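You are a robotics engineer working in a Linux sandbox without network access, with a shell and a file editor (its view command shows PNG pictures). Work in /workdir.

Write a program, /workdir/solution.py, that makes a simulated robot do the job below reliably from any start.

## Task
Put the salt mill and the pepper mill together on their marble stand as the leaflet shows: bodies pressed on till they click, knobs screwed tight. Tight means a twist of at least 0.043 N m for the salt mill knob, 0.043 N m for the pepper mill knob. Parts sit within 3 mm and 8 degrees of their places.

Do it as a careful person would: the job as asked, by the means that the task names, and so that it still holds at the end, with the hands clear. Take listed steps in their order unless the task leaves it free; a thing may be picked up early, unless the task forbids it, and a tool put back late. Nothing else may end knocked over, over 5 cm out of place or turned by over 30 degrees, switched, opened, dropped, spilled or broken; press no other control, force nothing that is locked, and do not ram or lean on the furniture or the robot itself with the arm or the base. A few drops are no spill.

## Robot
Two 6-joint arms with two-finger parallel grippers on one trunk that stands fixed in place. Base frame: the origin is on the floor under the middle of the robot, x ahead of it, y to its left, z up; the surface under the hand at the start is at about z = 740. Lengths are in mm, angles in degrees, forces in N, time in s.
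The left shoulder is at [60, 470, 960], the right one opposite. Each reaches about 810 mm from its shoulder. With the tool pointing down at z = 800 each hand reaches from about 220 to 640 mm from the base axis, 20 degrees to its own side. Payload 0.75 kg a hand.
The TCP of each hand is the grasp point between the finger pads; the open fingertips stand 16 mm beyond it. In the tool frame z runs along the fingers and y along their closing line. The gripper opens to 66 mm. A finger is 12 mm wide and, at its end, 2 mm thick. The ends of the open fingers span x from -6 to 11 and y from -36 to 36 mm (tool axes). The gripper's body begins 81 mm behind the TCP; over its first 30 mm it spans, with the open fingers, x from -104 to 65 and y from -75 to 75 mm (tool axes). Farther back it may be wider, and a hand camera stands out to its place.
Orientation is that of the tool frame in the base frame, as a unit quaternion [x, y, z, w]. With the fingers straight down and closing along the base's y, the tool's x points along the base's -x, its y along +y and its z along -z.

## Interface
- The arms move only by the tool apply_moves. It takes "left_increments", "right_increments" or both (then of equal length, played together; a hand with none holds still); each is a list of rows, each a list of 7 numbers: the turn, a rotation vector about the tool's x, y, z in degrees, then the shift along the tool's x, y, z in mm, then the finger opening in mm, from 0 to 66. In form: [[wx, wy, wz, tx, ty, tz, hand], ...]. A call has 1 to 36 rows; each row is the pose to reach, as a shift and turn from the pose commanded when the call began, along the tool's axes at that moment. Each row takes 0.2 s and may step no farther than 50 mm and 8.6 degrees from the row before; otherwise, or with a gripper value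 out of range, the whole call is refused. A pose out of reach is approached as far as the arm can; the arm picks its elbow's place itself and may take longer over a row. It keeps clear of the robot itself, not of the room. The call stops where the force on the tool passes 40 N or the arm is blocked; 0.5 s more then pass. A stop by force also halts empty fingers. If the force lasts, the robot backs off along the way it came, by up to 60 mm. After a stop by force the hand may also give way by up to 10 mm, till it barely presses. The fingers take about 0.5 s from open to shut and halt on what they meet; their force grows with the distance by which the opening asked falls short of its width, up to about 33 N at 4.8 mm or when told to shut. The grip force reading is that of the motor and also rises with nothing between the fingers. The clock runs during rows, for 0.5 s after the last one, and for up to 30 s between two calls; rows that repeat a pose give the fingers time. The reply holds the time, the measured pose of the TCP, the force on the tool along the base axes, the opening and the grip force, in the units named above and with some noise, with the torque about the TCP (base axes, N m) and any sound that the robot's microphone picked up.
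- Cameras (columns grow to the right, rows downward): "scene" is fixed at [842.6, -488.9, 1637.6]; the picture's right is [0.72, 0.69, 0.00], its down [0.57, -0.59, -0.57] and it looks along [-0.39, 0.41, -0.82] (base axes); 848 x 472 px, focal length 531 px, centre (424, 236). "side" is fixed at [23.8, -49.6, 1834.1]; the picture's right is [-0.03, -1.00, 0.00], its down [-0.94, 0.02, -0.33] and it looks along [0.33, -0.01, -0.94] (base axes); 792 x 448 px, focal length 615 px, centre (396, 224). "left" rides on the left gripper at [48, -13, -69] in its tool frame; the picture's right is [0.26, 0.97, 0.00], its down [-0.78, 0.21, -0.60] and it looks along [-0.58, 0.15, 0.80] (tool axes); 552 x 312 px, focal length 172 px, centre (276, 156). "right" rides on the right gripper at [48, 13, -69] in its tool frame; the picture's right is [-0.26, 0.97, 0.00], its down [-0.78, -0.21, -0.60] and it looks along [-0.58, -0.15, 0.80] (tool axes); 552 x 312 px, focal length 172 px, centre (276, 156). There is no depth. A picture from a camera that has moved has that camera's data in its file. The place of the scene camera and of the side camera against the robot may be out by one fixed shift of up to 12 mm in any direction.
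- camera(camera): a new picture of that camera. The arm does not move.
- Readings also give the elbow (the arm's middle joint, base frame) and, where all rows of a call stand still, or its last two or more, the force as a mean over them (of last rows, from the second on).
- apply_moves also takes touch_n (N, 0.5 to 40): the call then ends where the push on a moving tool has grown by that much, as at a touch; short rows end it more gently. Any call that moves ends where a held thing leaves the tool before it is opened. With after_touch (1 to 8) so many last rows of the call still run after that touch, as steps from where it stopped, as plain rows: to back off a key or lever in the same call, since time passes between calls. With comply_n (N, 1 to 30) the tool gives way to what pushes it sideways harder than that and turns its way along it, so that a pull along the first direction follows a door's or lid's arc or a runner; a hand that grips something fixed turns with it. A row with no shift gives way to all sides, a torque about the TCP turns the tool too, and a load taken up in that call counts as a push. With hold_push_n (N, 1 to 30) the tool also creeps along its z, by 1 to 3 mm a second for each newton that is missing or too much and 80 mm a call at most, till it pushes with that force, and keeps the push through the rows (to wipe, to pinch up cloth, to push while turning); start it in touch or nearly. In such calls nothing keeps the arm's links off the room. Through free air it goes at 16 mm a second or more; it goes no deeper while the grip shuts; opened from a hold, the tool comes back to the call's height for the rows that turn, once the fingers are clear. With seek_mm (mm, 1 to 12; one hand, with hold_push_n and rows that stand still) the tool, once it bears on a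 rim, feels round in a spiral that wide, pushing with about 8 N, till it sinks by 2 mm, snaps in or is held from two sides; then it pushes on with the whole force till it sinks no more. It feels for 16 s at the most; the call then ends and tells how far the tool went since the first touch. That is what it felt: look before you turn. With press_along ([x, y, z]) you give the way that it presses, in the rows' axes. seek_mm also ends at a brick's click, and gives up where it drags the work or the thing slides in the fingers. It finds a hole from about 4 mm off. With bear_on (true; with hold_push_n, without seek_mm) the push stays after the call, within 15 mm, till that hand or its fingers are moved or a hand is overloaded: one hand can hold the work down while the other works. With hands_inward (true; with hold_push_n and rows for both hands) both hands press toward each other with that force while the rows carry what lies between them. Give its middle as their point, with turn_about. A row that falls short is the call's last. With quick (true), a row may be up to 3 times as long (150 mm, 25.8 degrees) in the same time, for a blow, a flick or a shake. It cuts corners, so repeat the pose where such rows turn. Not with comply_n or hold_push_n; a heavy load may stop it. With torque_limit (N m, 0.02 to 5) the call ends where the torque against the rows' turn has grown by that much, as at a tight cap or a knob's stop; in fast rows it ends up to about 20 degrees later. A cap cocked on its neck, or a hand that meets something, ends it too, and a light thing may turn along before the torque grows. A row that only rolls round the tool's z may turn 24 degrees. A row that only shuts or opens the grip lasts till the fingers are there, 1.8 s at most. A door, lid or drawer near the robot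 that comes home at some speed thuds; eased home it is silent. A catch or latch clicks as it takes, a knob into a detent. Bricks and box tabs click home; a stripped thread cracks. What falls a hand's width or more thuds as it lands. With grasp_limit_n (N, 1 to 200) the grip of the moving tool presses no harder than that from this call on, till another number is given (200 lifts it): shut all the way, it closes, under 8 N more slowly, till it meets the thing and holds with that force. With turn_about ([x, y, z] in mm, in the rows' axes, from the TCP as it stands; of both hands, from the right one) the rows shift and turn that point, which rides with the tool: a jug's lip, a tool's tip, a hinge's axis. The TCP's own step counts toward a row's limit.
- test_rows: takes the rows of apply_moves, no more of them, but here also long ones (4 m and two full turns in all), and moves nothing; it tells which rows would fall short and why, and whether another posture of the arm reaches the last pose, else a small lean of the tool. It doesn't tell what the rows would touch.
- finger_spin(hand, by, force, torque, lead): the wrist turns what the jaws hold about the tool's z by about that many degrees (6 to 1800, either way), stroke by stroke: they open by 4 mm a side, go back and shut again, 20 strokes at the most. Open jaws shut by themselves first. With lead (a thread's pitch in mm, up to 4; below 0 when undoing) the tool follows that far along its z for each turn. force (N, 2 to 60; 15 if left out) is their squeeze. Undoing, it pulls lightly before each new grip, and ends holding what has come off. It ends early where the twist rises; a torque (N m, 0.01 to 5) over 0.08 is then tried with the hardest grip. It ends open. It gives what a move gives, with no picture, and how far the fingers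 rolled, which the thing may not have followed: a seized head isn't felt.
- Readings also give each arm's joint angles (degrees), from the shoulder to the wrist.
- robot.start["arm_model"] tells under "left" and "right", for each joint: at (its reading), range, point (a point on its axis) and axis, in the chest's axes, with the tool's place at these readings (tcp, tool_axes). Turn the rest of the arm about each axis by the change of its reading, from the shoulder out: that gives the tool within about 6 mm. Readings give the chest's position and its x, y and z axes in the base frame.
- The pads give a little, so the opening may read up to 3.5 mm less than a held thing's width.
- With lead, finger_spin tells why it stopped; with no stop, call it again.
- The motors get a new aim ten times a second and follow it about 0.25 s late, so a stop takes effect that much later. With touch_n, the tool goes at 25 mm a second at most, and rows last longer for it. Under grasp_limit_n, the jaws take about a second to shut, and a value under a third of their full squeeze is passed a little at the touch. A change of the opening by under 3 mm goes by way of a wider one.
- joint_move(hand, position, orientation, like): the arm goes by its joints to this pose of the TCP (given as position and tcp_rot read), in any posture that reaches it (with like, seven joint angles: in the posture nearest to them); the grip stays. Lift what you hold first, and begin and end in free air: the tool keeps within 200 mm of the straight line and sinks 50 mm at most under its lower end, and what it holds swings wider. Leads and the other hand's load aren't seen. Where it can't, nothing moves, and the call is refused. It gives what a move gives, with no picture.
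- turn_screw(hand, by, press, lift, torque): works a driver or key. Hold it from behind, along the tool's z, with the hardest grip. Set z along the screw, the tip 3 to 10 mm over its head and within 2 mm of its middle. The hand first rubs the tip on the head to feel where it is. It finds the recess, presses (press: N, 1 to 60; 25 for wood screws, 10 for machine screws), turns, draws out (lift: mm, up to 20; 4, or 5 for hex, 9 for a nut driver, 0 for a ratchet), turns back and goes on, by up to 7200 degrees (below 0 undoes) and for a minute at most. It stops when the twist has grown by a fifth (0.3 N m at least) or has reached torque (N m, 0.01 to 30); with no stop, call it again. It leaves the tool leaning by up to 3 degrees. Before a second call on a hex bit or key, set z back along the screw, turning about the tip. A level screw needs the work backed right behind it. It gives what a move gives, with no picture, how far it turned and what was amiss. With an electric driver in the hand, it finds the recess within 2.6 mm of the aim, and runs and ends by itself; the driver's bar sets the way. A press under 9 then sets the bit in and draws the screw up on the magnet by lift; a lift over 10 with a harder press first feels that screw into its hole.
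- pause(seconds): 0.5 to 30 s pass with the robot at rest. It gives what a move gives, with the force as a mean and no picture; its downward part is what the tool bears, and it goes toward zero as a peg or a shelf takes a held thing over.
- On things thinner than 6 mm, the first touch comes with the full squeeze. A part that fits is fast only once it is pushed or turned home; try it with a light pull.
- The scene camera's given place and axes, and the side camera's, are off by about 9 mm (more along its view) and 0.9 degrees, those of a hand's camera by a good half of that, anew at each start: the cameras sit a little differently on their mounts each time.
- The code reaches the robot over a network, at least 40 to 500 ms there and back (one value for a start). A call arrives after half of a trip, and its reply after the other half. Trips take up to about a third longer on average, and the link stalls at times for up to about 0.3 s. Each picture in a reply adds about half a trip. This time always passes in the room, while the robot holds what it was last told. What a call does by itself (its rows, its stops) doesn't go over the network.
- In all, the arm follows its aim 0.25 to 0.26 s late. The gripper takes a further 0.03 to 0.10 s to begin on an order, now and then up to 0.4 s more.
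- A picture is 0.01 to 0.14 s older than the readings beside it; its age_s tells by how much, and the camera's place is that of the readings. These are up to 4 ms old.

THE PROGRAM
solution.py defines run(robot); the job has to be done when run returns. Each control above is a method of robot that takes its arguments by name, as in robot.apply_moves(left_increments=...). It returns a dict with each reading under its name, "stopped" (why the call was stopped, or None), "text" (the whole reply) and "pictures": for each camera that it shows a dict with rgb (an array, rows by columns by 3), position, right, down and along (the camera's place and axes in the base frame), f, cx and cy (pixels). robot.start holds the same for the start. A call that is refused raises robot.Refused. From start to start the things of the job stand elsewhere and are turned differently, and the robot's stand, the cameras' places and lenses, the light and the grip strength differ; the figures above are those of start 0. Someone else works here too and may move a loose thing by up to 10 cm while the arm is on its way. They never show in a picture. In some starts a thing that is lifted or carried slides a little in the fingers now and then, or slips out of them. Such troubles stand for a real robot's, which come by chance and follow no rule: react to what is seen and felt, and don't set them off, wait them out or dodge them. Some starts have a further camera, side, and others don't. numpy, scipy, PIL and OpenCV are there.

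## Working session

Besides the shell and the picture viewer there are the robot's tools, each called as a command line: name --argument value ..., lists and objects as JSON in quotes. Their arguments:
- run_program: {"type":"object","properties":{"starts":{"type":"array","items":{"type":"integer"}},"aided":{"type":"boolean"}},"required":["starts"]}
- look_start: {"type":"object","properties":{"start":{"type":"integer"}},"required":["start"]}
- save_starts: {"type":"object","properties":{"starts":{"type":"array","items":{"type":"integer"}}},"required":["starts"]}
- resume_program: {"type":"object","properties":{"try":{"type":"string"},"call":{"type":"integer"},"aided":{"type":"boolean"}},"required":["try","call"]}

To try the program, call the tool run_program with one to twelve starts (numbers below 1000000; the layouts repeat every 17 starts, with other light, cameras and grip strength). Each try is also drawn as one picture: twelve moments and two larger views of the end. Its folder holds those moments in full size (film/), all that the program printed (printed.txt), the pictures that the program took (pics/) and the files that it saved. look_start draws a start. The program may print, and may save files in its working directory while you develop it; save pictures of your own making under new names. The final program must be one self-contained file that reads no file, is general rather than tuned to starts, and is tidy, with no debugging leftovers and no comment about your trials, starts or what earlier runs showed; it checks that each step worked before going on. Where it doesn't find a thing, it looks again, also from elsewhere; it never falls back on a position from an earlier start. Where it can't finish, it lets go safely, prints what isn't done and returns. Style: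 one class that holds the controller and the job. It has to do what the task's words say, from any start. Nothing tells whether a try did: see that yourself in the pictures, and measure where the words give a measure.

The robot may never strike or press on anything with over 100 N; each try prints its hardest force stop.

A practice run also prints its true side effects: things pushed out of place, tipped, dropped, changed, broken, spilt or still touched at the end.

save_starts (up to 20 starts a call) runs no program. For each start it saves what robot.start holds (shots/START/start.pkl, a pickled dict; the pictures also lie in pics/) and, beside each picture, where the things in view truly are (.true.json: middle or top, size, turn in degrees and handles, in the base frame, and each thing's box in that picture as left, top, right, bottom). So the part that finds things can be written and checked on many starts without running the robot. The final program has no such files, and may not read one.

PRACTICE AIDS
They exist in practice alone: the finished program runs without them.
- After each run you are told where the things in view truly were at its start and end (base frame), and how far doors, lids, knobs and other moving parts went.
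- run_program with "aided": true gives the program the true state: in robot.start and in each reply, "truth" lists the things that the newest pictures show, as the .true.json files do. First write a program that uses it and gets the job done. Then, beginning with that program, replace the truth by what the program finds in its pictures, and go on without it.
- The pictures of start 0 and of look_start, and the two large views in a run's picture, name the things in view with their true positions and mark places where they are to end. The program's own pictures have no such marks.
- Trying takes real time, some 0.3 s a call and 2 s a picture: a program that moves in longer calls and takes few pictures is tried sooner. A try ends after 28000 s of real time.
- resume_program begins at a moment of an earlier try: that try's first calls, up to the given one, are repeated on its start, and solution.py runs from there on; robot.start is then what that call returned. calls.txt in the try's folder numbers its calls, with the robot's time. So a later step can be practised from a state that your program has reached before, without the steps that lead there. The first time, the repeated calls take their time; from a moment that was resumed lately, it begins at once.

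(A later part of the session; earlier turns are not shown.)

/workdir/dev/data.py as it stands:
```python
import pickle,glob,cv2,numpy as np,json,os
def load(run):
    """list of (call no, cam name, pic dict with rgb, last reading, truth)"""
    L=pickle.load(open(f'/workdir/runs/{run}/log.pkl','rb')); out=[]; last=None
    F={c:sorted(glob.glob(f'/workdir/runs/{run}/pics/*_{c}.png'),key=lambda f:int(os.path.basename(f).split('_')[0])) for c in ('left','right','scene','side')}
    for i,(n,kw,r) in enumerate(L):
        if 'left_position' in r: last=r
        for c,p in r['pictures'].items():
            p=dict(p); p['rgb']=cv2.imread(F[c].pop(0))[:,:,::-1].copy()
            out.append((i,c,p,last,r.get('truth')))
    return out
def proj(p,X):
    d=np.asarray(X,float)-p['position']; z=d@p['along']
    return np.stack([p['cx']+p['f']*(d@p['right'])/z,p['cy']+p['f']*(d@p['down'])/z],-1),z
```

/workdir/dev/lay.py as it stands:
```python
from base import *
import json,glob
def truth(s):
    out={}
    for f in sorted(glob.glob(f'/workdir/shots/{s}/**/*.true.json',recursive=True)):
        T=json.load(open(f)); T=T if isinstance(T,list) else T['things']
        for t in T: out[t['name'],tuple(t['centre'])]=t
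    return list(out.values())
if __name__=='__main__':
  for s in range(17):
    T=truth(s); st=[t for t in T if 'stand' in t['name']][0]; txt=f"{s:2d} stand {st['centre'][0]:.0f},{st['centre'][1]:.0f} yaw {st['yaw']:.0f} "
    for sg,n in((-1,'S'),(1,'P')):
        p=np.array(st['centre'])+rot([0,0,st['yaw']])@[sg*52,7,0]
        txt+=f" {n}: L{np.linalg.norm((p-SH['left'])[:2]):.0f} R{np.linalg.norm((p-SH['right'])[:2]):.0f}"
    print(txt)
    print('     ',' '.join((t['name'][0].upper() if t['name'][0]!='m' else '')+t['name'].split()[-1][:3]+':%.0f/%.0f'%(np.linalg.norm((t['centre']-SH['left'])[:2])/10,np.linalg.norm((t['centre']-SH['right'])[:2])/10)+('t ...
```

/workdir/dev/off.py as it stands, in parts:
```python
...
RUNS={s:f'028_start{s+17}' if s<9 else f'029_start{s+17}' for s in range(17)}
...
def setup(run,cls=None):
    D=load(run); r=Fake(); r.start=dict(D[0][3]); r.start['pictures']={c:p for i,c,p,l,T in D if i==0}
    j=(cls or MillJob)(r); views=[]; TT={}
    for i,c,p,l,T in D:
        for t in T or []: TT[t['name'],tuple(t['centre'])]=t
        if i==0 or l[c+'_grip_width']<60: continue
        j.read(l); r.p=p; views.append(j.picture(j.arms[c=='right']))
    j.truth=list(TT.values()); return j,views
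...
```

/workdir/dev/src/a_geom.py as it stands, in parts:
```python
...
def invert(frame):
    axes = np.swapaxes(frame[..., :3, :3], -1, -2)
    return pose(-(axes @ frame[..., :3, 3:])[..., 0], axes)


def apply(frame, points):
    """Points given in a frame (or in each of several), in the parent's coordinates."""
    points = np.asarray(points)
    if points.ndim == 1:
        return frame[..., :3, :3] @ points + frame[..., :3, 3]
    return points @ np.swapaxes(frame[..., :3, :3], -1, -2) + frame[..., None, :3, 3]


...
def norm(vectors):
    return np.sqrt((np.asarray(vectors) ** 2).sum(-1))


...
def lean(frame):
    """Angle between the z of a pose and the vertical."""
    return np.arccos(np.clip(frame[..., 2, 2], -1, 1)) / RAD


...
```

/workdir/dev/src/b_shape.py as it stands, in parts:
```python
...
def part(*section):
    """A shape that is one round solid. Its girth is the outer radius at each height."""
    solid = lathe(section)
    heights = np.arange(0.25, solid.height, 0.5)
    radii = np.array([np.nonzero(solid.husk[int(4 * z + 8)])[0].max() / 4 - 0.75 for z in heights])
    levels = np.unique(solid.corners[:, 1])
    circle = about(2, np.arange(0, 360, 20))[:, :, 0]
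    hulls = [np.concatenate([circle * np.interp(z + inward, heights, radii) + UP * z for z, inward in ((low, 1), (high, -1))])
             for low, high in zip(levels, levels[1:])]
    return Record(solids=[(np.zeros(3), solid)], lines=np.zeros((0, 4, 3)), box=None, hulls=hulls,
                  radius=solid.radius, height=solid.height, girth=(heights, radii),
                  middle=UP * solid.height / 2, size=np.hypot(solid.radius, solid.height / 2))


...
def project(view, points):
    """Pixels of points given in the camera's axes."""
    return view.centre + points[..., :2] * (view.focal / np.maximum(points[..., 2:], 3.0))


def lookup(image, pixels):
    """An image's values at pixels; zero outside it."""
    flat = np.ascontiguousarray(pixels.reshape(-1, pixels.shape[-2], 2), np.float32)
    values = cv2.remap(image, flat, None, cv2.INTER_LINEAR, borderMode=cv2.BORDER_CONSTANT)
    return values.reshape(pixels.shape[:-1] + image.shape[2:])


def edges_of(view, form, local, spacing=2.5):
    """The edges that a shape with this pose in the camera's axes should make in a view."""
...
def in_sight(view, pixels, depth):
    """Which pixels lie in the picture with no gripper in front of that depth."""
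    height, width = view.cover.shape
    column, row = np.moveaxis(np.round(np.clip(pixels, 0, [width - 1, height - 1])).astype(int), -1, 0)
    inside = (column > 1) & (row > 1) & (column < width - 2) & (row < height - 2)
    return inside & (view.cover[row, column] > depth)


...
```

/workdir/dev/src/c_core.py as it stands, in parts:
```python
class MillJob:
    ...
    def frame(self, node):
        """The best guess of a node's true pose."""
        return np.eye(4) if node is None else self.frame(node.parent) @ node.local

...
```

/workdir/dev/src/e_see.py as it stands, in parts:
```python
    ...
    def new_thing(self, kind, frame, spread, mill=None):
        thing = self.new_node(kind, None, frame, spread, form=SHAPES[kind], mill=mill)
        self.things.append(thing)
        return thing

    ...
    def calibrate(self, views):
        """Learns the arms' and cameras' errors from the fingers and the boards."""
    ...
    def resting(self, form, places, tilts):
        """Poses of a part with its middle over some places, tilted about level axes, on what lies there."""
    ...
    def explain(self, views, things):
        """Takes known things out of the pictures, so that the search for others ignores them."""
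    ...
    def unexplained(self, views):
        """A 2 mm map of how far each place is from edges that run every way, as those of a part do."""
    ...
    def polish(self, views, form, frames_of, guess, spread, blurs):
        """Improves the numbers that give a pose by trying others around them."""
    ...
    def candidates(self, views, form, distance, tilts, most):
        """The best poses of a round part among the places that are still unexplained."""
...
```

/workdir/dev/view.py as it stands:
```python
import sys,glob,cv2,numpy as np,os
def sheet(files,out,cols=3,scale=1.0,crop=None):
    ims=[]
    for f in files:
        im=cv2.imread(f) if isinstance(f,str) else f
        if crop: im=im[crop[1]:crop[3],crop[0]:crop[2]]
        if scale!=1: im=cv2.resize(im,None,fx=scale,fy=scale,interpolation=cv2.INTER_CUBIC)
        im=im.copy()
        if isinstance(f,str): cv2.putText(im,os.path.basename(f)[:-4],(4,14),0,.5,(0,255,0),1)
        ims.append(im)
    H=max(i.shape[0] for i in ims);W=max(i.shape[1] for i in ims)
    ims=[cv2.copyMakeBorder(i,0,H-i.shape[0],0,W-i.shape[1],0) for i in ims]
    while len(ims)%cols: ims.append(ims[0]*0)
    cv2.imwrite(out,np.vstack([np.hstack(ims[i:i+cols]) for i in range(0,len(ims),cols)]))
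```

```bash
cd /workdir/dev; sed -i 's/\[0\].max() \/ 4 - 0.75/[0].max(initial=3) \/ 4 - 0.75/' src/b_shape.py
python t10.py 0 1 2 3 4 5 6 7 8 > /tmp/o1 2>&1 & python t10.py 9 10 11 12 13 14 15 16 > /tmp/o2 2>&1; wait; cat /tmp/o1 /tmp/o2 | cut -c1-260
```

```text
0 51s 19  -sta0.76 Pbod0.78 Sbod0.67 Psha0.64 Ssha0.56 Pfoo0.76 Sfoo0.72 -top0.80 Pbus0.65 Sbus0.62 Srin0.75 Prin0.74 Skno0.60 Pkno0.51 Pspr0.35 Sspr0.34
1 38s 19  -sta0.76 Pbod0.79 Sbod0.65 Psha0.66 Ssha0.52 Pfoo0.78 Sfoo0.65 -top0.84 Sbus0.63 Pbus0.52 Srin0.72 Prin0.72 Pkno0.59 Skno0.48!(694,t0/0) Pspr0.39 Sspr0.36!(199,t0/0)
2 63s 17  -sta0.72 Pbod0.81 Sbod0.60!(276,t0/0) Psha0.59 Ssha0.46 -foo0.57 -top0.76 Pbus0.60 Sbus0.58!(195,t0/0) -rin0.61 Pkno0.52 Skno0.47 Sspr0.34!(191,t0/0) Pspr0.31!(75,t0/90)
3 60s 19  -sta0.71 Pbod0.80 Sbod0.50 Psha0.61 Ssha0.47 Pfoo0.78 Sfoo0.60 -top0.83 Sbus0.57 Pbus0.55 Prin0.71 Srin0.59 Pkno0.57 Skno0.45 Sspr0.33!(141,t0/0) Pspr0.33!(311,t0/0)
4 41s 19  -sta0.73 Pbod0.77 Sbod0.65 Psha0.58 Ssha0.55 Pfoo0.73!(8,t1/0) Sfoo0.64 -top0.77!(8,t0/0) Pbus0.58 Sbus0.51 Prin0.69 Srin0.68 Pkno0.58 Skno0.46 Pspr0.32 Sspr0.32!(243,t0/0)
5 35s 20  -sta0.75 Pbod0.80 Sbod0.60 Psha0.54 Ssha0.52 Pfoo0.73 Sfoo0.68 Ptop0.81 Stop0.52 Sbus0.67 Pbus0.62 Prin0.73 Srin0.66 Pkno0.65 Skno0.50 Pspr0.37 Sspr0.36
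6 41s 20  -sta0.74 Pbod0.73 Sbod0.62 Psha0.55 Ssha0.53 Sfoo0.65 Pfoo0.60 Ptop0.77 Stop0.52 Sbus0.66 Pbus0.59!(281,t0/0) Srin0.74 Prin0.49!(327,t80/0) Skno0.61 Pkno0.58 Pspr0.37 Sspr0.34!(4,t10/0)
7 39s 20  -sta0.77 Pbod0.77 Sbod0.70 Psha0.64 Ssha0.50 Sfoo0.74 Pfoo0.65 Ptop0.71 Stop0.50 Sbus0.65 Pbus0.60 Prin0.68 Srin0.68 Pkno0.56 Skno0.54 Pspr0.35 Sspr0.34
8 38s 20  -sta0.76 Pbod0.75!(7,t0/0) Sbod0.70 Ssha0.62 Psha0.54 Pfoo0.69!(7,t0/0) Sfoo0.63 Ptop0.78 Stop0.70 Sbus0.65 Pbus0.61!(7,t0/0) Prin0.67 Srin0.65 Pkno0.65 Skno0.56 Sspr0.39 Pspr0.38!(68,t0/0)
9 47s 19  -sta0.74 Pbod0.82 Sbod0.61!(7,t0/0) Psha0.60 Ssha0.49 Sfoo0.76!(2,t0/0) Pfoo0.66!(271,t11/0) -top0.60 Pbus0.61 Sbus0.58 Prin0.72 Srin0.61!(9,t24/29) Pkno0.54 Skno0.47 Pspr0.35 Sspr0.33
10 40s 20  -sta0.73 Pbod0.76 Sbod0.60 Psha0.53 Ssha0.50 Pfoo0.74 Sfoo0.65 Ptop0.79 Stop0.52 Pbus0.58!(398,t33/0) Sbus0.56 Srin0.66 Prin0.51!(109,t90/0) Skno0.59 Pkno0.57 Pspr0.37 Sspr0.31!(250,t0/0)
11 36s 20  -sta0.81 Pbod0.81 Sbod0.74 Psha0.62 Ssha0.50 Pfoo0.81 Sfoo0.66 Ptop0.72 Stop0.69 Pbus0.65 Sbus0.61 Srin0.69 Prin0.66 Skno0.62 Pkno0.61 Sspr0.42 Pspr0.33!(172,t0/90)
12 57s 19  -sta0.71 Pbod0.81 Sbod0.58 Psha0.53 Ssha0.47 Sfoo0.74!(4,t4/0) Pfoo0.62!(278,t23/0) Stop0.58!(94,t35/0) Ptop0.53!(3,t0/0) Pbus0.62!(302,t0/11) Sbus0.54 -rin0.61 Skno0.59 Pkno0.50 Pspr0.35 Sspr0.34
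13 55s 17  -sta0.71 Pbod0.71!(8,t0/0) Sbod0.64!(7,t0/0) Psha0.45 Ssha0.43 Pfoo0.71 Sfoo0.52 -top0.74 Sbus0.54 Pbus0.51!(221,t0/0) -rin0.66 -kno0.48!(579,t10/0) Sspr0.39 Pspr0.31!(159,t0/0)
14 57s 17  -sta0.72 Pbod0.79!(7,t0/0) Sbod0.44 Psha0.62!(7,t0/0) Ssha0.44 -foo0.67 -top0.81 Pbus0.63 Sbus0.54!(284,t8/0) -rin0.61 Pkno0.54 Skno0.45!(455,t0/0) Pspr0.40 Sspr0.40!(80,t22/0)
15 81s 17  -sta0.71 Pbod0.67 Sbod0.42 Psha0.56 Ssha0.47 -foo0.78 -top0.79!(7,t0/0) Sbus0.60!(7,t0/0) Pbus0.56!(147,t15/37) -rin0.69 Pkno0.61 Skno0.45!(8,t0/0) Pspr0.36!(8,t0/0) Sspr0.31
16 61s 17  -sta0.69 Sbod0.68!(7,t0/0) Pbod0.66 Psha0.53 Ssha0.48 Pfoo0.72 Sfoo0.63!(101,t25/0) Sbus0.64 Pbus0.61!(91,t0/0) -rin0.66 Pkno0.65 Skno0.47 Pspr0.42 Sspr0.31
```

```bash
cd /workdir/dev; cat > prep.py <<'E'
import os; os.environ['OMP_NUM_THREADS']=os.environ['OPENBLAS_NUM_THREADS']='1'
from off import *
cv2.setNumThreads(1)
def ready(s):
    j,V=setup(RUNS[s]); j.calibrate(V)
    for v in V: v.free=cv2.erode(np.isinf(v.cover).astype(np.uint8),np.ones((3,3)),borderValue=0); v.clues={}
    return j,V
def crops(j,V,p,size=40,n=8,form=None,frame=None,px=110):
    out=[]
    for v in V:
        c=apply(invert(v.camera),np.array(p,float))
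        if c[2]<40: continue
        u=project(v,c)
        if not in_sight(v,u[None],1e6)[0]: continue
        r=size*v.focal/c[2]; k=px/(2*r); M=np.array([[k,0,px/2-k*u[0]],[0,k,px/2-k*u[1]]])
        im=cv2.warpAffine((255*(v.rgb[:,:,::-1]/255.)**.8).astype(np.uint8),M,(px,px),flags=cv2.INTER_CUBIC)
        if form is not None:
            for q in edges_of(v,form,invert(v.camera)@frame).pixels@M[:,:2].T+M[:,2]: cv2.circle(im,tuple(np.round(q).astype(int)),0,(0,200,0),-1)
        out.append((c[2],im))
    out=[o[1] for o in sorted(out,key=lambda o:o[0])][:n]
    return out+[np.zeros((px,px,3),np.uint8)]*(n-len(out))
E
cat > t11.py <<'E'
from prep import *
ims=[]
for s,name in ((0,'salt mill top'),(2,'salt mill top'),(2,'salt mill foot'),(2,'salt mill body'),(14,'salt mill foot'),(15,'salt mill top'),(16,'pepper mill top'),(13,'pepper burr ring'),(13,'salt burr ring')):
    j,V=ready(s); t=[t for t in j.truth if t['name']==name][0]; ims+=crops(j,V,t['centre'],45,10)
sheet(ims,'/workdir/v/a.png',10)
E
python t11.py
```

```text
(no output)
```

View /workdir/v/a.png

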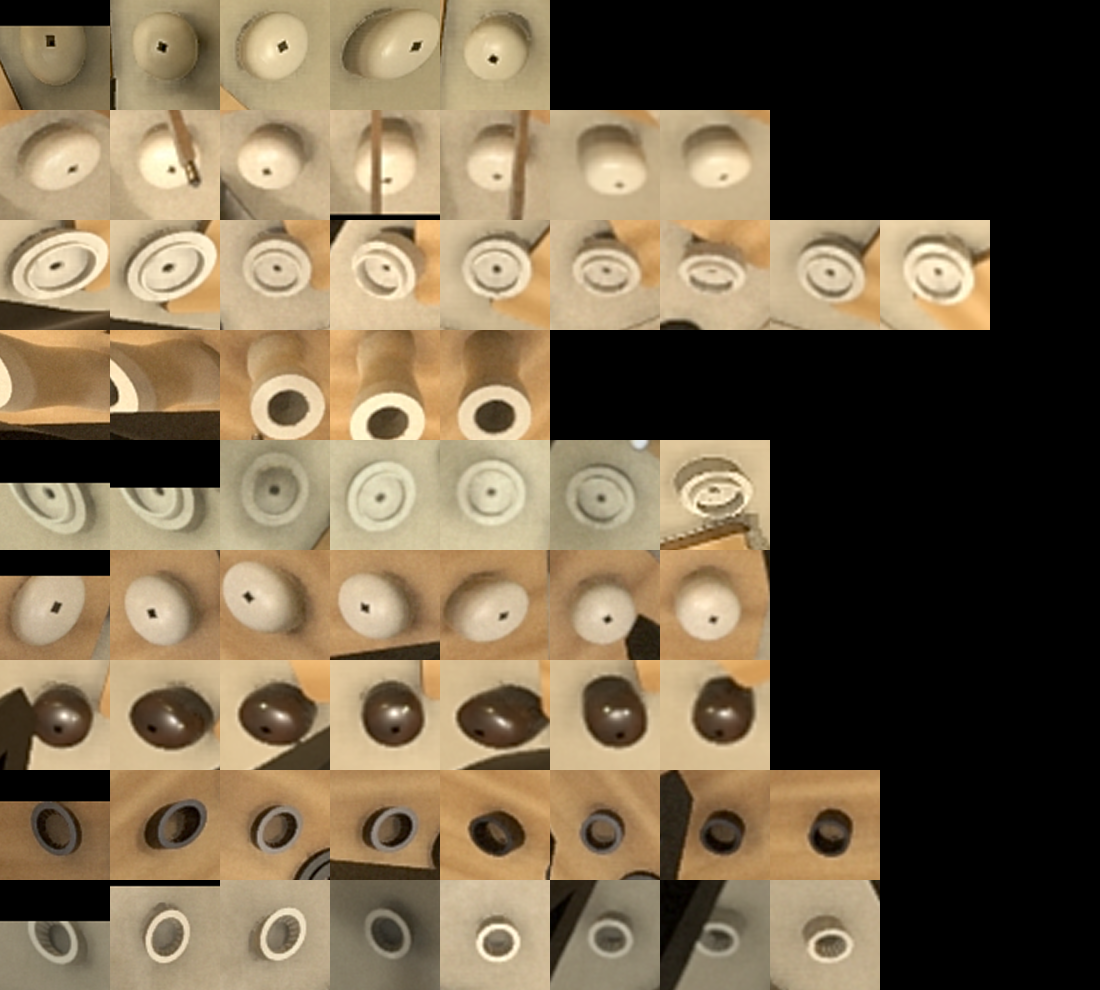

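```bash
cd /workdir/dev; cat > t12.py <<'E'
from prep import *
for s in map(int,sys.argv[1:]):
    j,V=ready(s); D=j.unexplained(V); txt=''; G=[]
    for k in ('body','foot','top','bush','ring','knob','spring'):
        form=SHAPES[k]; txt+=' | '+k[:3]
        for t in sorted([t for t in j.truth if k in t['name']],key=lambda t:-t['centre'][1]):
            fr=lambda T:j.resting(form,T[:,:2],T[:,2:]); R=[]
            for tl in (headings_at(t['tilt'],12) if t['tilt'] else np.zeros((3,2))):
                R.append(j.polish(V,form,fr,np.r_[t['centre'][:2],tl].astype(float),np.array([4,4,8.*(t['tilt']>0),8.*(t['tilt']>0)]),(2,1,1,1,0,0)))
            r=max(R,key=lambda r:r.match); c=((r.guess[:2]-AREA[:,0])/2).astype(int); G.append((k,t['name'],r.frame,r.match))
            txt+=' %.2f%s%s'%(r.match,'t' if t['tilt'] else '', '(D%.0f)'%D[c[0],c[1]] if D[c[0],c[1]]>.3*form.size else '')
    print(s,'n%.3f'%np.mean([v.noise for v in V]),txt,flush=True); pickle.dump(G,open(f'/tmp/gt{s}.pkl','wb'))
E
python t12.py 0 1 2 3 4 5 6 7 8 > /tmp/o1 2>&1 & python t12.py 9 10 11 12 13 14 15 16 > /tmp/o2 2>&1; wait; cat /tmp/o1 /tmp/o2 | cut -c1-260
```

```text
0 n0.011  | bod 0.67 0.78 | foo 0.71 0.76 | top 0.42 0.80 | bus 0.62 0.65 | rin 0.10 0.75 0.74 0.13 | kno 0.60 | spr 0.34 0.35
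1 n0.010  | bod 0.65 0.79 | foo 0.65 0.78 | top 0.47t 0.84 | bus 0.63 0.51t | rin 0.72 0.13 0.72 0.14 | kno 0.46 | spr 0.28 0.39
2 n0.014  | bod 0.58 0.81 | foo 0.57t 0.68 | top 0.38 0.76t | bus 0.45t 0.58 | rin 0.61 0.05 0.73 0.19t | kno 0.47 | spr 0.27 0.21t
3 n0.012  | bod 0.50t 0.80t | foo 0.60 0.78 | top 0.39 0.83 | bus 0.57 0.55 | rin 0.49 0.09 0.09 0.70 | kno 0.45 0.57 | spr 0.29 0.25
4 n0.014  | bod 0.65 0.77 | foo 0.64 0.72 | top 0.52t 0.77 | bus 0.51 0.58 | rin 0.61 0.14 0.69 0.11 | kno 0.46 | spr 0.30 0.32
5 n0.012  | bod 0.60(D20) 0.80 | foo 0.68 0.72 | top 0.49 0.79 | bus 0.67 0.61 | rin 0.66 0.12 0.70 0.15 | kno 0.50 | spr 0.34 0.37
6 n0.012  | bod 0.62 0.73 | foo 0.65 0.60t | top 0.51 0.77 | bus 0.66 0.57 | rin 0.74 0.08 0.13 0.67 | kno 0.61 | spr 0.31 0.37
7 n0.010  | bod 0.70 0.77 | foo 0.74 0.65t | top 0.48 0.66 | bus 0.63 0.56 | rin 0.68t 0.09 0.09 0.67 | kno 0.54 | spr 0.35 0.35
8 n0.012  | bod 0.70 0.75 | foo 0.62 0.69 | top 0.69 0.78 | bus 0.63 0.61 | rin 0.04 0.62 0.67 0.08 | kno 0.56 | spr 0.39 0.25
9 n0.009  | bod 0.61 0.82 | foo 0.53t 0.67 | top 0.60 0.77 | bus 0.58 0.61 | rin 0.61t 0.08 0.72 0.10 | kno 0.47 | spr 0.33 0.35
10 n0.012  | bod 0.60 0.76 | foo 0.65 0.74 | top 0.52 0.77 | bus 0.48t 0.49 | rin 0.12 0.66 0.09 0.57t | kno 0.59 | spr 0.37 0.31
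11 n0.009  | bod 0.74 0.81 | foo 0.66 0.81 | top 0.69 0.73t | bus 0.61t 0.65 | rin 0.07 0.69 0.62 0.22t | kno 0.62 | spr 0.43 0.36t
12 n0.011  | bod 0.58t 0.81 | foo 0.56 0.74 | top 0.53 0.79 | bus 0.53 0.54t | rin 0.60 0.07 0.72 0.13 | kno 0.59 | spr 0.34 0.35
13 n0.014  | bod 0.64 0.71 | foo 0.51 0.71 | top 0.32t 0.74t | bus 0.54 0.48 | rin 0.07 0.66 0.64 0.06 | kno 0.41 | spr 0.39 0.23
14 n0.012  | bod 0.44(D18) 0.79 | foo 0.49 0.67 | top 0.35 0.81 | bus 0.48 0.63 | rin 0.11 0.61 0.54t 0.19 | kno 0.39 | spr 0.29 0.40
15 n0.015  | bod 0.42t(D27) 0.72t | foo 0.50 0.78 | top 0.48 0.79 | bus 0.60 0.46t | rin 0.67 0.10 0.69 0.07 | kno 0.45 | spr 0.31 0.33
16 n0.011  | bod 0.68 0.67 | foo 0.60 0.61 | top 0.45t 0.76 | bus 0.58 0.64 | rin 0.66 0.16 0.05 0.68 | kno 0.47 0.65 | spr 0.31 0.42
```

```bash
cd /workdir/dev; cat > t13.py <<'E'
from prep import *
ims=[]
for s in (2,3,13,10,8,11):
    j,V=ready(s)
    for k,n,f,m in pickle.load(open(f'/tmp/gt{s}.pkl','rb')):
        if k=='spring' or (k=='knob' and s in(2,13,3)): ims+=crops(j,V,apply(f,SHAPES[k].middle),22,5,px=100)
sheet(ims,'/workdir/v/a.png',15)
E
python t13.py
```

```text
(no output)
```

View /workdir/v/a.png

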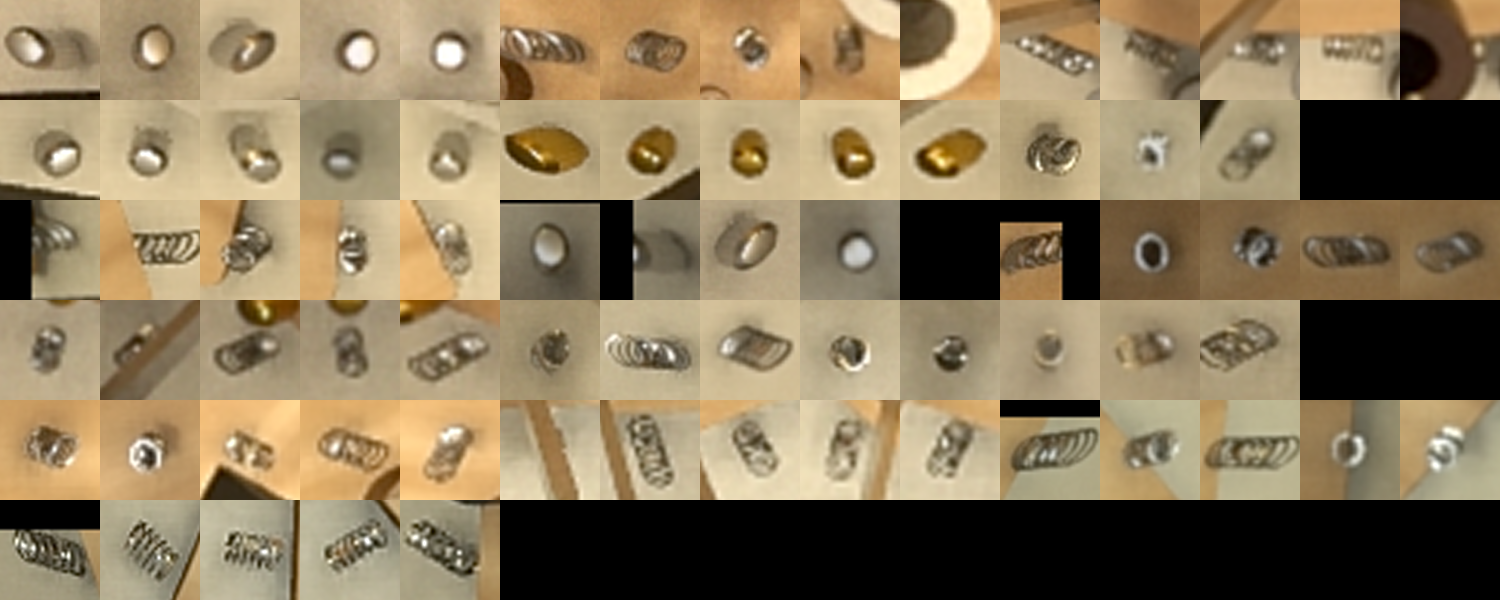

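```bash
cd /workdir/dev; cat > t14.py <<'E'
from prep import *
def coil(n,ro=6.1,ri=4.8):
    z=np.linspace(0,22,2*n+1); return part((ri,0),*[(ro if i%2 else ri+.2,h) for i,h in enumerate(z)],(ri,22))
def sq(n,ro=6.1,ri=4.8):
    z=np.linspace(0,22,2*n); pts=[]
    for i in range(n): pts+=[(ri+.3,z[2*i]),(ro,z[2*i]),(ro,z[2*i+1]),(ri+.3,z[2*i+1])]
    return part((ri,0),*pts[1:-1],(ri,22))
FORMS=dict(tube=SHAPES['spring'],coil4=coil(4),coil8=coil(8),sq4=sq(4),solid=part((0,0),(6.1,0),(6.1,22),(0,22)))
for s in map(int,sys.argv[1:]):
    j,V=ready(s); j.find_leaflet(V); j.find(V,'stand'); j.find(V,'shaft'); G=pickle.load(open(f'/tmp/gt{s}.pkl','rb'))
    j.explain(V,[j.new_thing(k,f,[1]*6) for k,n,f,m in G if k in n.split()[-1] and k!='spring' and not(k=='ring' and 'spring' in n)])
    S=[f for k,n,f,m in G if k=='spring']; D=j.unexplained(V); txt=''
    for name,form in FORMS.items():
        C=j.candidates(V,form,D,np.r_[np.zeros((1,2)),headings_at(90,12)[:6]]); d=np.array([[norm(apply(c.frame,form.middle)-apply(f,form.middle)) for f in S] for c in C]); m=np.array([c.match for c in C])
        F=[c for c,dd in zip(C,d.min(1)) if dd>15]; F.sort(key=lambda c:-c.match)
        txt+=' | %s %s f %s'%(name,' '.join('%.2f'%m[d[:,i]<6].max(initial=0) for i in range(2)),' '.join('%.2f'%c.match for c in F[:1]))+(' @%d,%d'%tuple(F[0].frame[:2,3]) if F and name=='tube' else '')
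    print(s,txt,flush=True)
E
python t14.py 0 1 2 3 4 6 > /tmp/o1 2>&1 & python t14.py 8 10 11 13 14 > /tmp/o2 2>&1; wait; cat /tmp/o1 /tmp/o2 | cut -c1-260
```

```text
0  | tube 0.34 0.35 f 0.39 @618,-324 | coil4 0.38 0.31 f 0.37 | coil8 0.33 0.00 f 0.51 | sq4 0.00 0.00 f 0.48 | solid 0.35 0.35 f 0.40
1  | tube 0.00 0.39 f 0.42 @599,-413 | coil4 0.00 0.35 f 0.40 | coil8 0.00 0.32 f 0.56 | sq4 0.00 0.38 f 0.55 | solid 0.29 0.42 f 0.46
2  | tube 0.30 0.00 f 0.41 @611,-425 | coil4 0.27 0.00 f 0.46 | coil8 0.00 0.00 f 0.53 | sq4 0.00 0.00 f 0.53 | solid 0.32 0.00 f 0.43
3  | tube 0.00 0.00 f 0.39 @521,218 | coil4 0.31 0.00 f 0.37 | coil8 0.30 0.00 f 0.48 | sq4 0.31 0.00 f 0.48 | solid 0.27 0.26 f 0.33
4  | tube 0.30 0.32 f 0.48 @523,-295 | coil4 0.31 0.29 f 0.41 | coil8 0.31 0.00 f 0.46 | sq4 0.32 0.00 f 0.45 | solid 0.31 0.35 f 0.49
6  | tube 0.33 0.37 f 0.50 @276,-113 | coil4 0.32 0.34 f 0.53 | coil8 0.00 0.00 f 0.52 | sq4 0.00 0.00 f 0.53 | solid 0.33 0.39 f 0.52
8  | tube 0.39 0.00 f 0.41 @387,-117 | coil4 0.33 0.00 f 0.42 | coil8 0.00 0.00 f 0.52 | sq4 0.00 0.00 f 0.50 | solid 0.43 0.28 f 0.46
10  | tube 0.37 0.31 f 0.46 @582,-461 | coil4 0.34 0.35 f 0.44 | coil8 0.33 0.37 f 0.45 | sq4 0.00 0.33 f 0.50 | solid 0.40 0.30 f 0.47
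11  | tube 0.43 0.00 f 0.31 @476,-218 | coil4 0.38 0.00 f 0.33 | coil8 0.00 0.00 f 0.44 | sq4 0.00 0.00 f 0.43 | solid 0.45 0.38 f 0.39
13  | tube 0.39 0.00 f 0.39 @521,228 | coil4 0.37 0.27 f 0.32 | coil8 0.30 0.00 f 0.44 | sq4 0.30 0.00 f 0.44 | solid 0.42 0.31 f 0.34
14  | tube 0.29 0.40 f 0.36 @524,-166 | coil4 0.30 0.38 f 0.35 | coil8 0.29 0.33 f 0.44 | sq4 0.00 0.35 f 0.44 | solid 0.30 0.44 f 0.38
```

```bash
cd /workdir/dev; cat > t15.py <<'E'
from prep import *
ims=[]
for s,i in ((2,9),(13,13),(3,1)):
    j,V=ready(s); v=V[i]; L=np.ascontiguousarray(v.image[...,0]); K=cv2.getStructuringElement(cv2.MORPH_ELLIPSE,(5,5))
    b=cv2.morphologyEx(L,cv2.MORPH_CLOSE,K)-cv2.morphologyEx(L,cv2.MORPH_OPEN,K)
    ims+=[(255*(v.rgb[:230,:,::-1]/255.)**.8).astype(np.uint8),cv2.cvtColor(np.clip(b[:230]*500,0,255).astype(np.uint8),cv2.COLOR_GRAY2BGR)]
sheet(ims,'/workdir/v/a.png',2,1.4)
E
python t15.py
```

```text
(no output)
```

View /workdir/v/a.png

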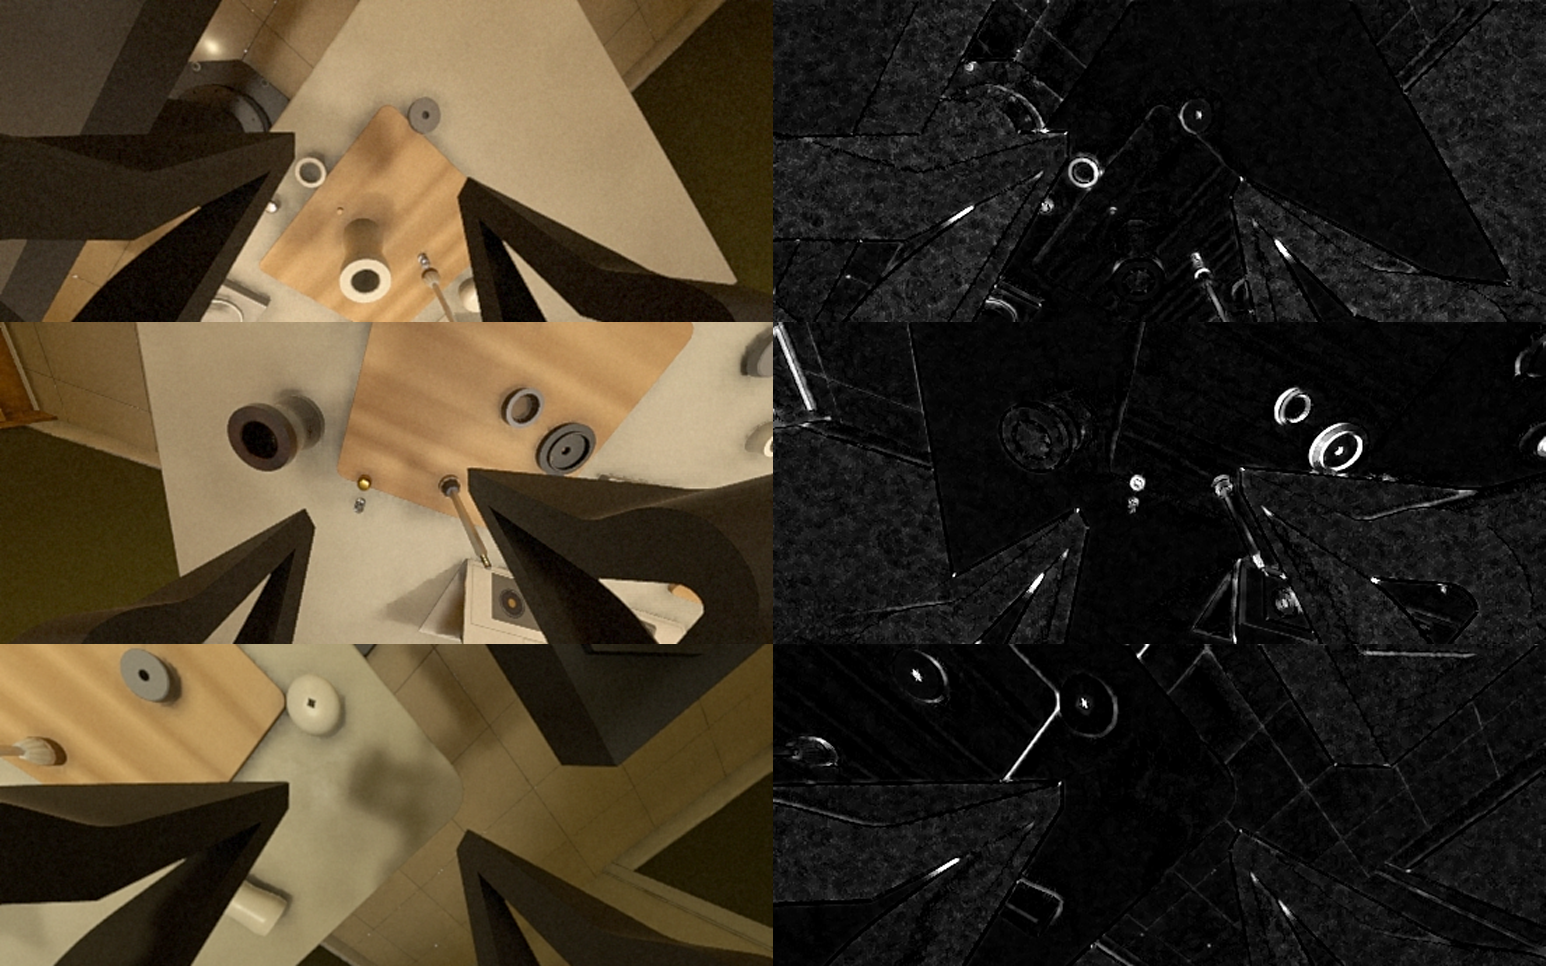

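```bash
cd /workdir/dev; cat > t14.py <<'E'
from prep import *
import copy
AREA[:]=[[240,740],[-620,620]]
def busy(v,sat,blur):
    L=np.ascontiguousarray(v.image[...,0]); K=cv2.getStructuringElement(cv2.MORPH_ELLIPSE,(5,5))
    b=cv2.morphologyEx(L,cv2.MORPH_CLOSE,K)-cv2.morphologyEx(L,cv2.MORPH_OPEN,K)
    return cv2.GaussianBlur(np.minimum(b/sat,1),(0,0),blur)
def alt(v):
    w=copy.copy(v); b=busy(v,.25,.8); dx,dy=cv2.Sobel(b,cv2.CV_32F,1,0)/8,cv2.Sobel(b,cv2.CV_32F,0,1)/8
    w.field=np.dstack([dx*dx-dy*dy,2*dx*dy])/(dx*dx+dy*dy+.1**2)[...,None]; w.clues={}; return w
class J(MillJob):
    def match(self,views,form,frames,blur):
        total, count = np.zeros(len(frames)), np.zeros(len(frames))
        typical = frames[norm(frames[:, :3, 3] - frames[:, :3, 3].mean(0)).argmin()]
        for view in views:
            back = invert(view.camera); middle = apply(back @ typical, form.middle)
            if middle[2] < 50 or norm(middle) > 480 + form.size or np.any(np.abs(middle[:2]) > middle[2] * view.centre / view.focal + form.size + 30): continue
            edges = edges_of(view, form, back @ typical, 2.5)
            px = project(view,apply((back @ frames).astype(np.float32), edges.own.astype(np.float32)))
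            a=lookup(view.b2,px-1.5*edges.across); b=lookup(view.b2,px+1.5*edges.across); w=np.minimum(a[...,1],b[...,1])
            total+=((a[...,0]-b[...,0])*w).sum(1); count+=w.sum(1)
        return total/(count+25),count
form=part((0,0),(6.1,0),(6.1,22),(0,22)); form.solids[0][1].bends[:]=45
for s in map(int,sys.argv[1:]):
    j,V=ready(s); j.find_leaflet(V); j.find(V,'stand'); j.find(V,'shaft'); G=pickle.load(open(f'/tmp/gt{s}.pkl','rb'))
    j.explain(V,[j.new_thing(k,f,[1]*6) for k,n,f,m in G if k in n.split()[-1] and k!='spring' and not(k=='ring' and 'spring' in n)]); j.find(V,'knob')
    S=[f for k,n,f,m in G if k=='spring']; D=j.unexplained(V); txt=''
    for name in ('alt','inout'):
        if name=='alt': W=[alt(v) for v in V]
        else:
            W=V; j.__class__=J
            for v in V: v.b2=np.dstack([busy(v,.25,.6),v.free]).astype(np.float32)
        C=j.candidates(W,form,D,np.r_[np.zeros((1,2)),headings_at(90,12)[:6]]); d=np.array([[norm(apply(c.frame,form.middle)-apply(f,form.middle)) for f in S] for c in C]); m=np.array([c.match for c in C]); tl=np.array([lean(c.frame) for c in C])
        F=[c for c,dd in zip(C,d.min(1)) if dd>18]; F.sort(key=lambda c:-c.match)
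        txt+=' | %s %s f %s'%(name,' '.join('%.2f/%.2f'%(m[(d[:,i]<9)&(tl<40)].max(initial=0),m[(d[:,i]<9)&(tl>40)].max(initial=0)) for i in range(2)),' '.join('%.2f'%c.match for c in F[:1]))+(' @%d,%d'%tuple(F[0].frame[:2,3]) if F else '')
    print(s,txt,flush=True)
E
python t14.py 0 1 2 3 4 6 > /tmp/o1 2>&1 & python t14.py 8 10 11 13 14 > /tmp/o2 2>&1; wait; cat /tmp/o1 /tmp/o2 | cut -c1-260
```

```text
0  | alt 0.49/0.23 0.39/0.00 f 0.32 @515,-312 | inout 0.47/0.32 0.38/0.28 f 0.26 @516,-313
1  | alt 0.36/0.00 0.47/0.28 f 0.36 @520,-264 | inout 0.33/0.27 0.48/0.36 f 0.36 @520,-262
2  | alt 0.27/0.00 0.00/0.39 f 0.28 @516,-311 | inout 0.30/0.18 0.00/0.40 f 0.24 @563,-358
3  | alt 0.38/0.00 0.33/0.00 f 0.29 @522,-304 | inout 0.35/0.25 0.40/0.28 f 0.33 @528,488
4  | alt 0.38/0.00 0.43/0.17 f 0.35 @520,318 | inout 0.41/0.33 0.41/0.29 f 0.29 @523,323
6  | alt 0.35/0.00 0.46/0.00 f 0.27 @474,-255 | inout 0.37/0.32 0.48/0.30 f 0.26 @477,271
8  | alt 0.47/0.22 0.40/0.28 f 0.31 @515,-155 | inout 0.48/0.34 0.42/0.36 f 0.26 @520,357
10  | alt 0.42/0.00 0.25/0.23 f 0.31 @519,229 | inout 0.39/0.25 0.27/0.24 f 0.20 @323,340
11  | alt 0.49/0.00 0.00/0.47 f 0.24 @477,321 | inout 0.48/0.27 0.00/0.56 f 
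13  | alt 0.36/0.00 0.42/0.23 f 0.32 @520,231 | inout 0.33/0.23 0.41/0.33 f 0.26 @337,364
14  | alt 0.33/0.00 0.51/0.28 f 0.29 @523,368 | inout 0.33/0.24 0.51/0.36 f 0.28 @517,-174
```

```bash
cd /workdir/dev; cat > t13.py <<'E'
from prep import *
ims=[]
for s in (1,4):
    j,V=ready(s)
    for t in j.truth:
        if 'shaft' in t['name']: ims+=crops(j,V,[*t['centre'][:2],756],36,6,px=180)
sheet(ims,'/workdir/v/a.png',6)
E
python t13.py
```

```text
(no output)
```

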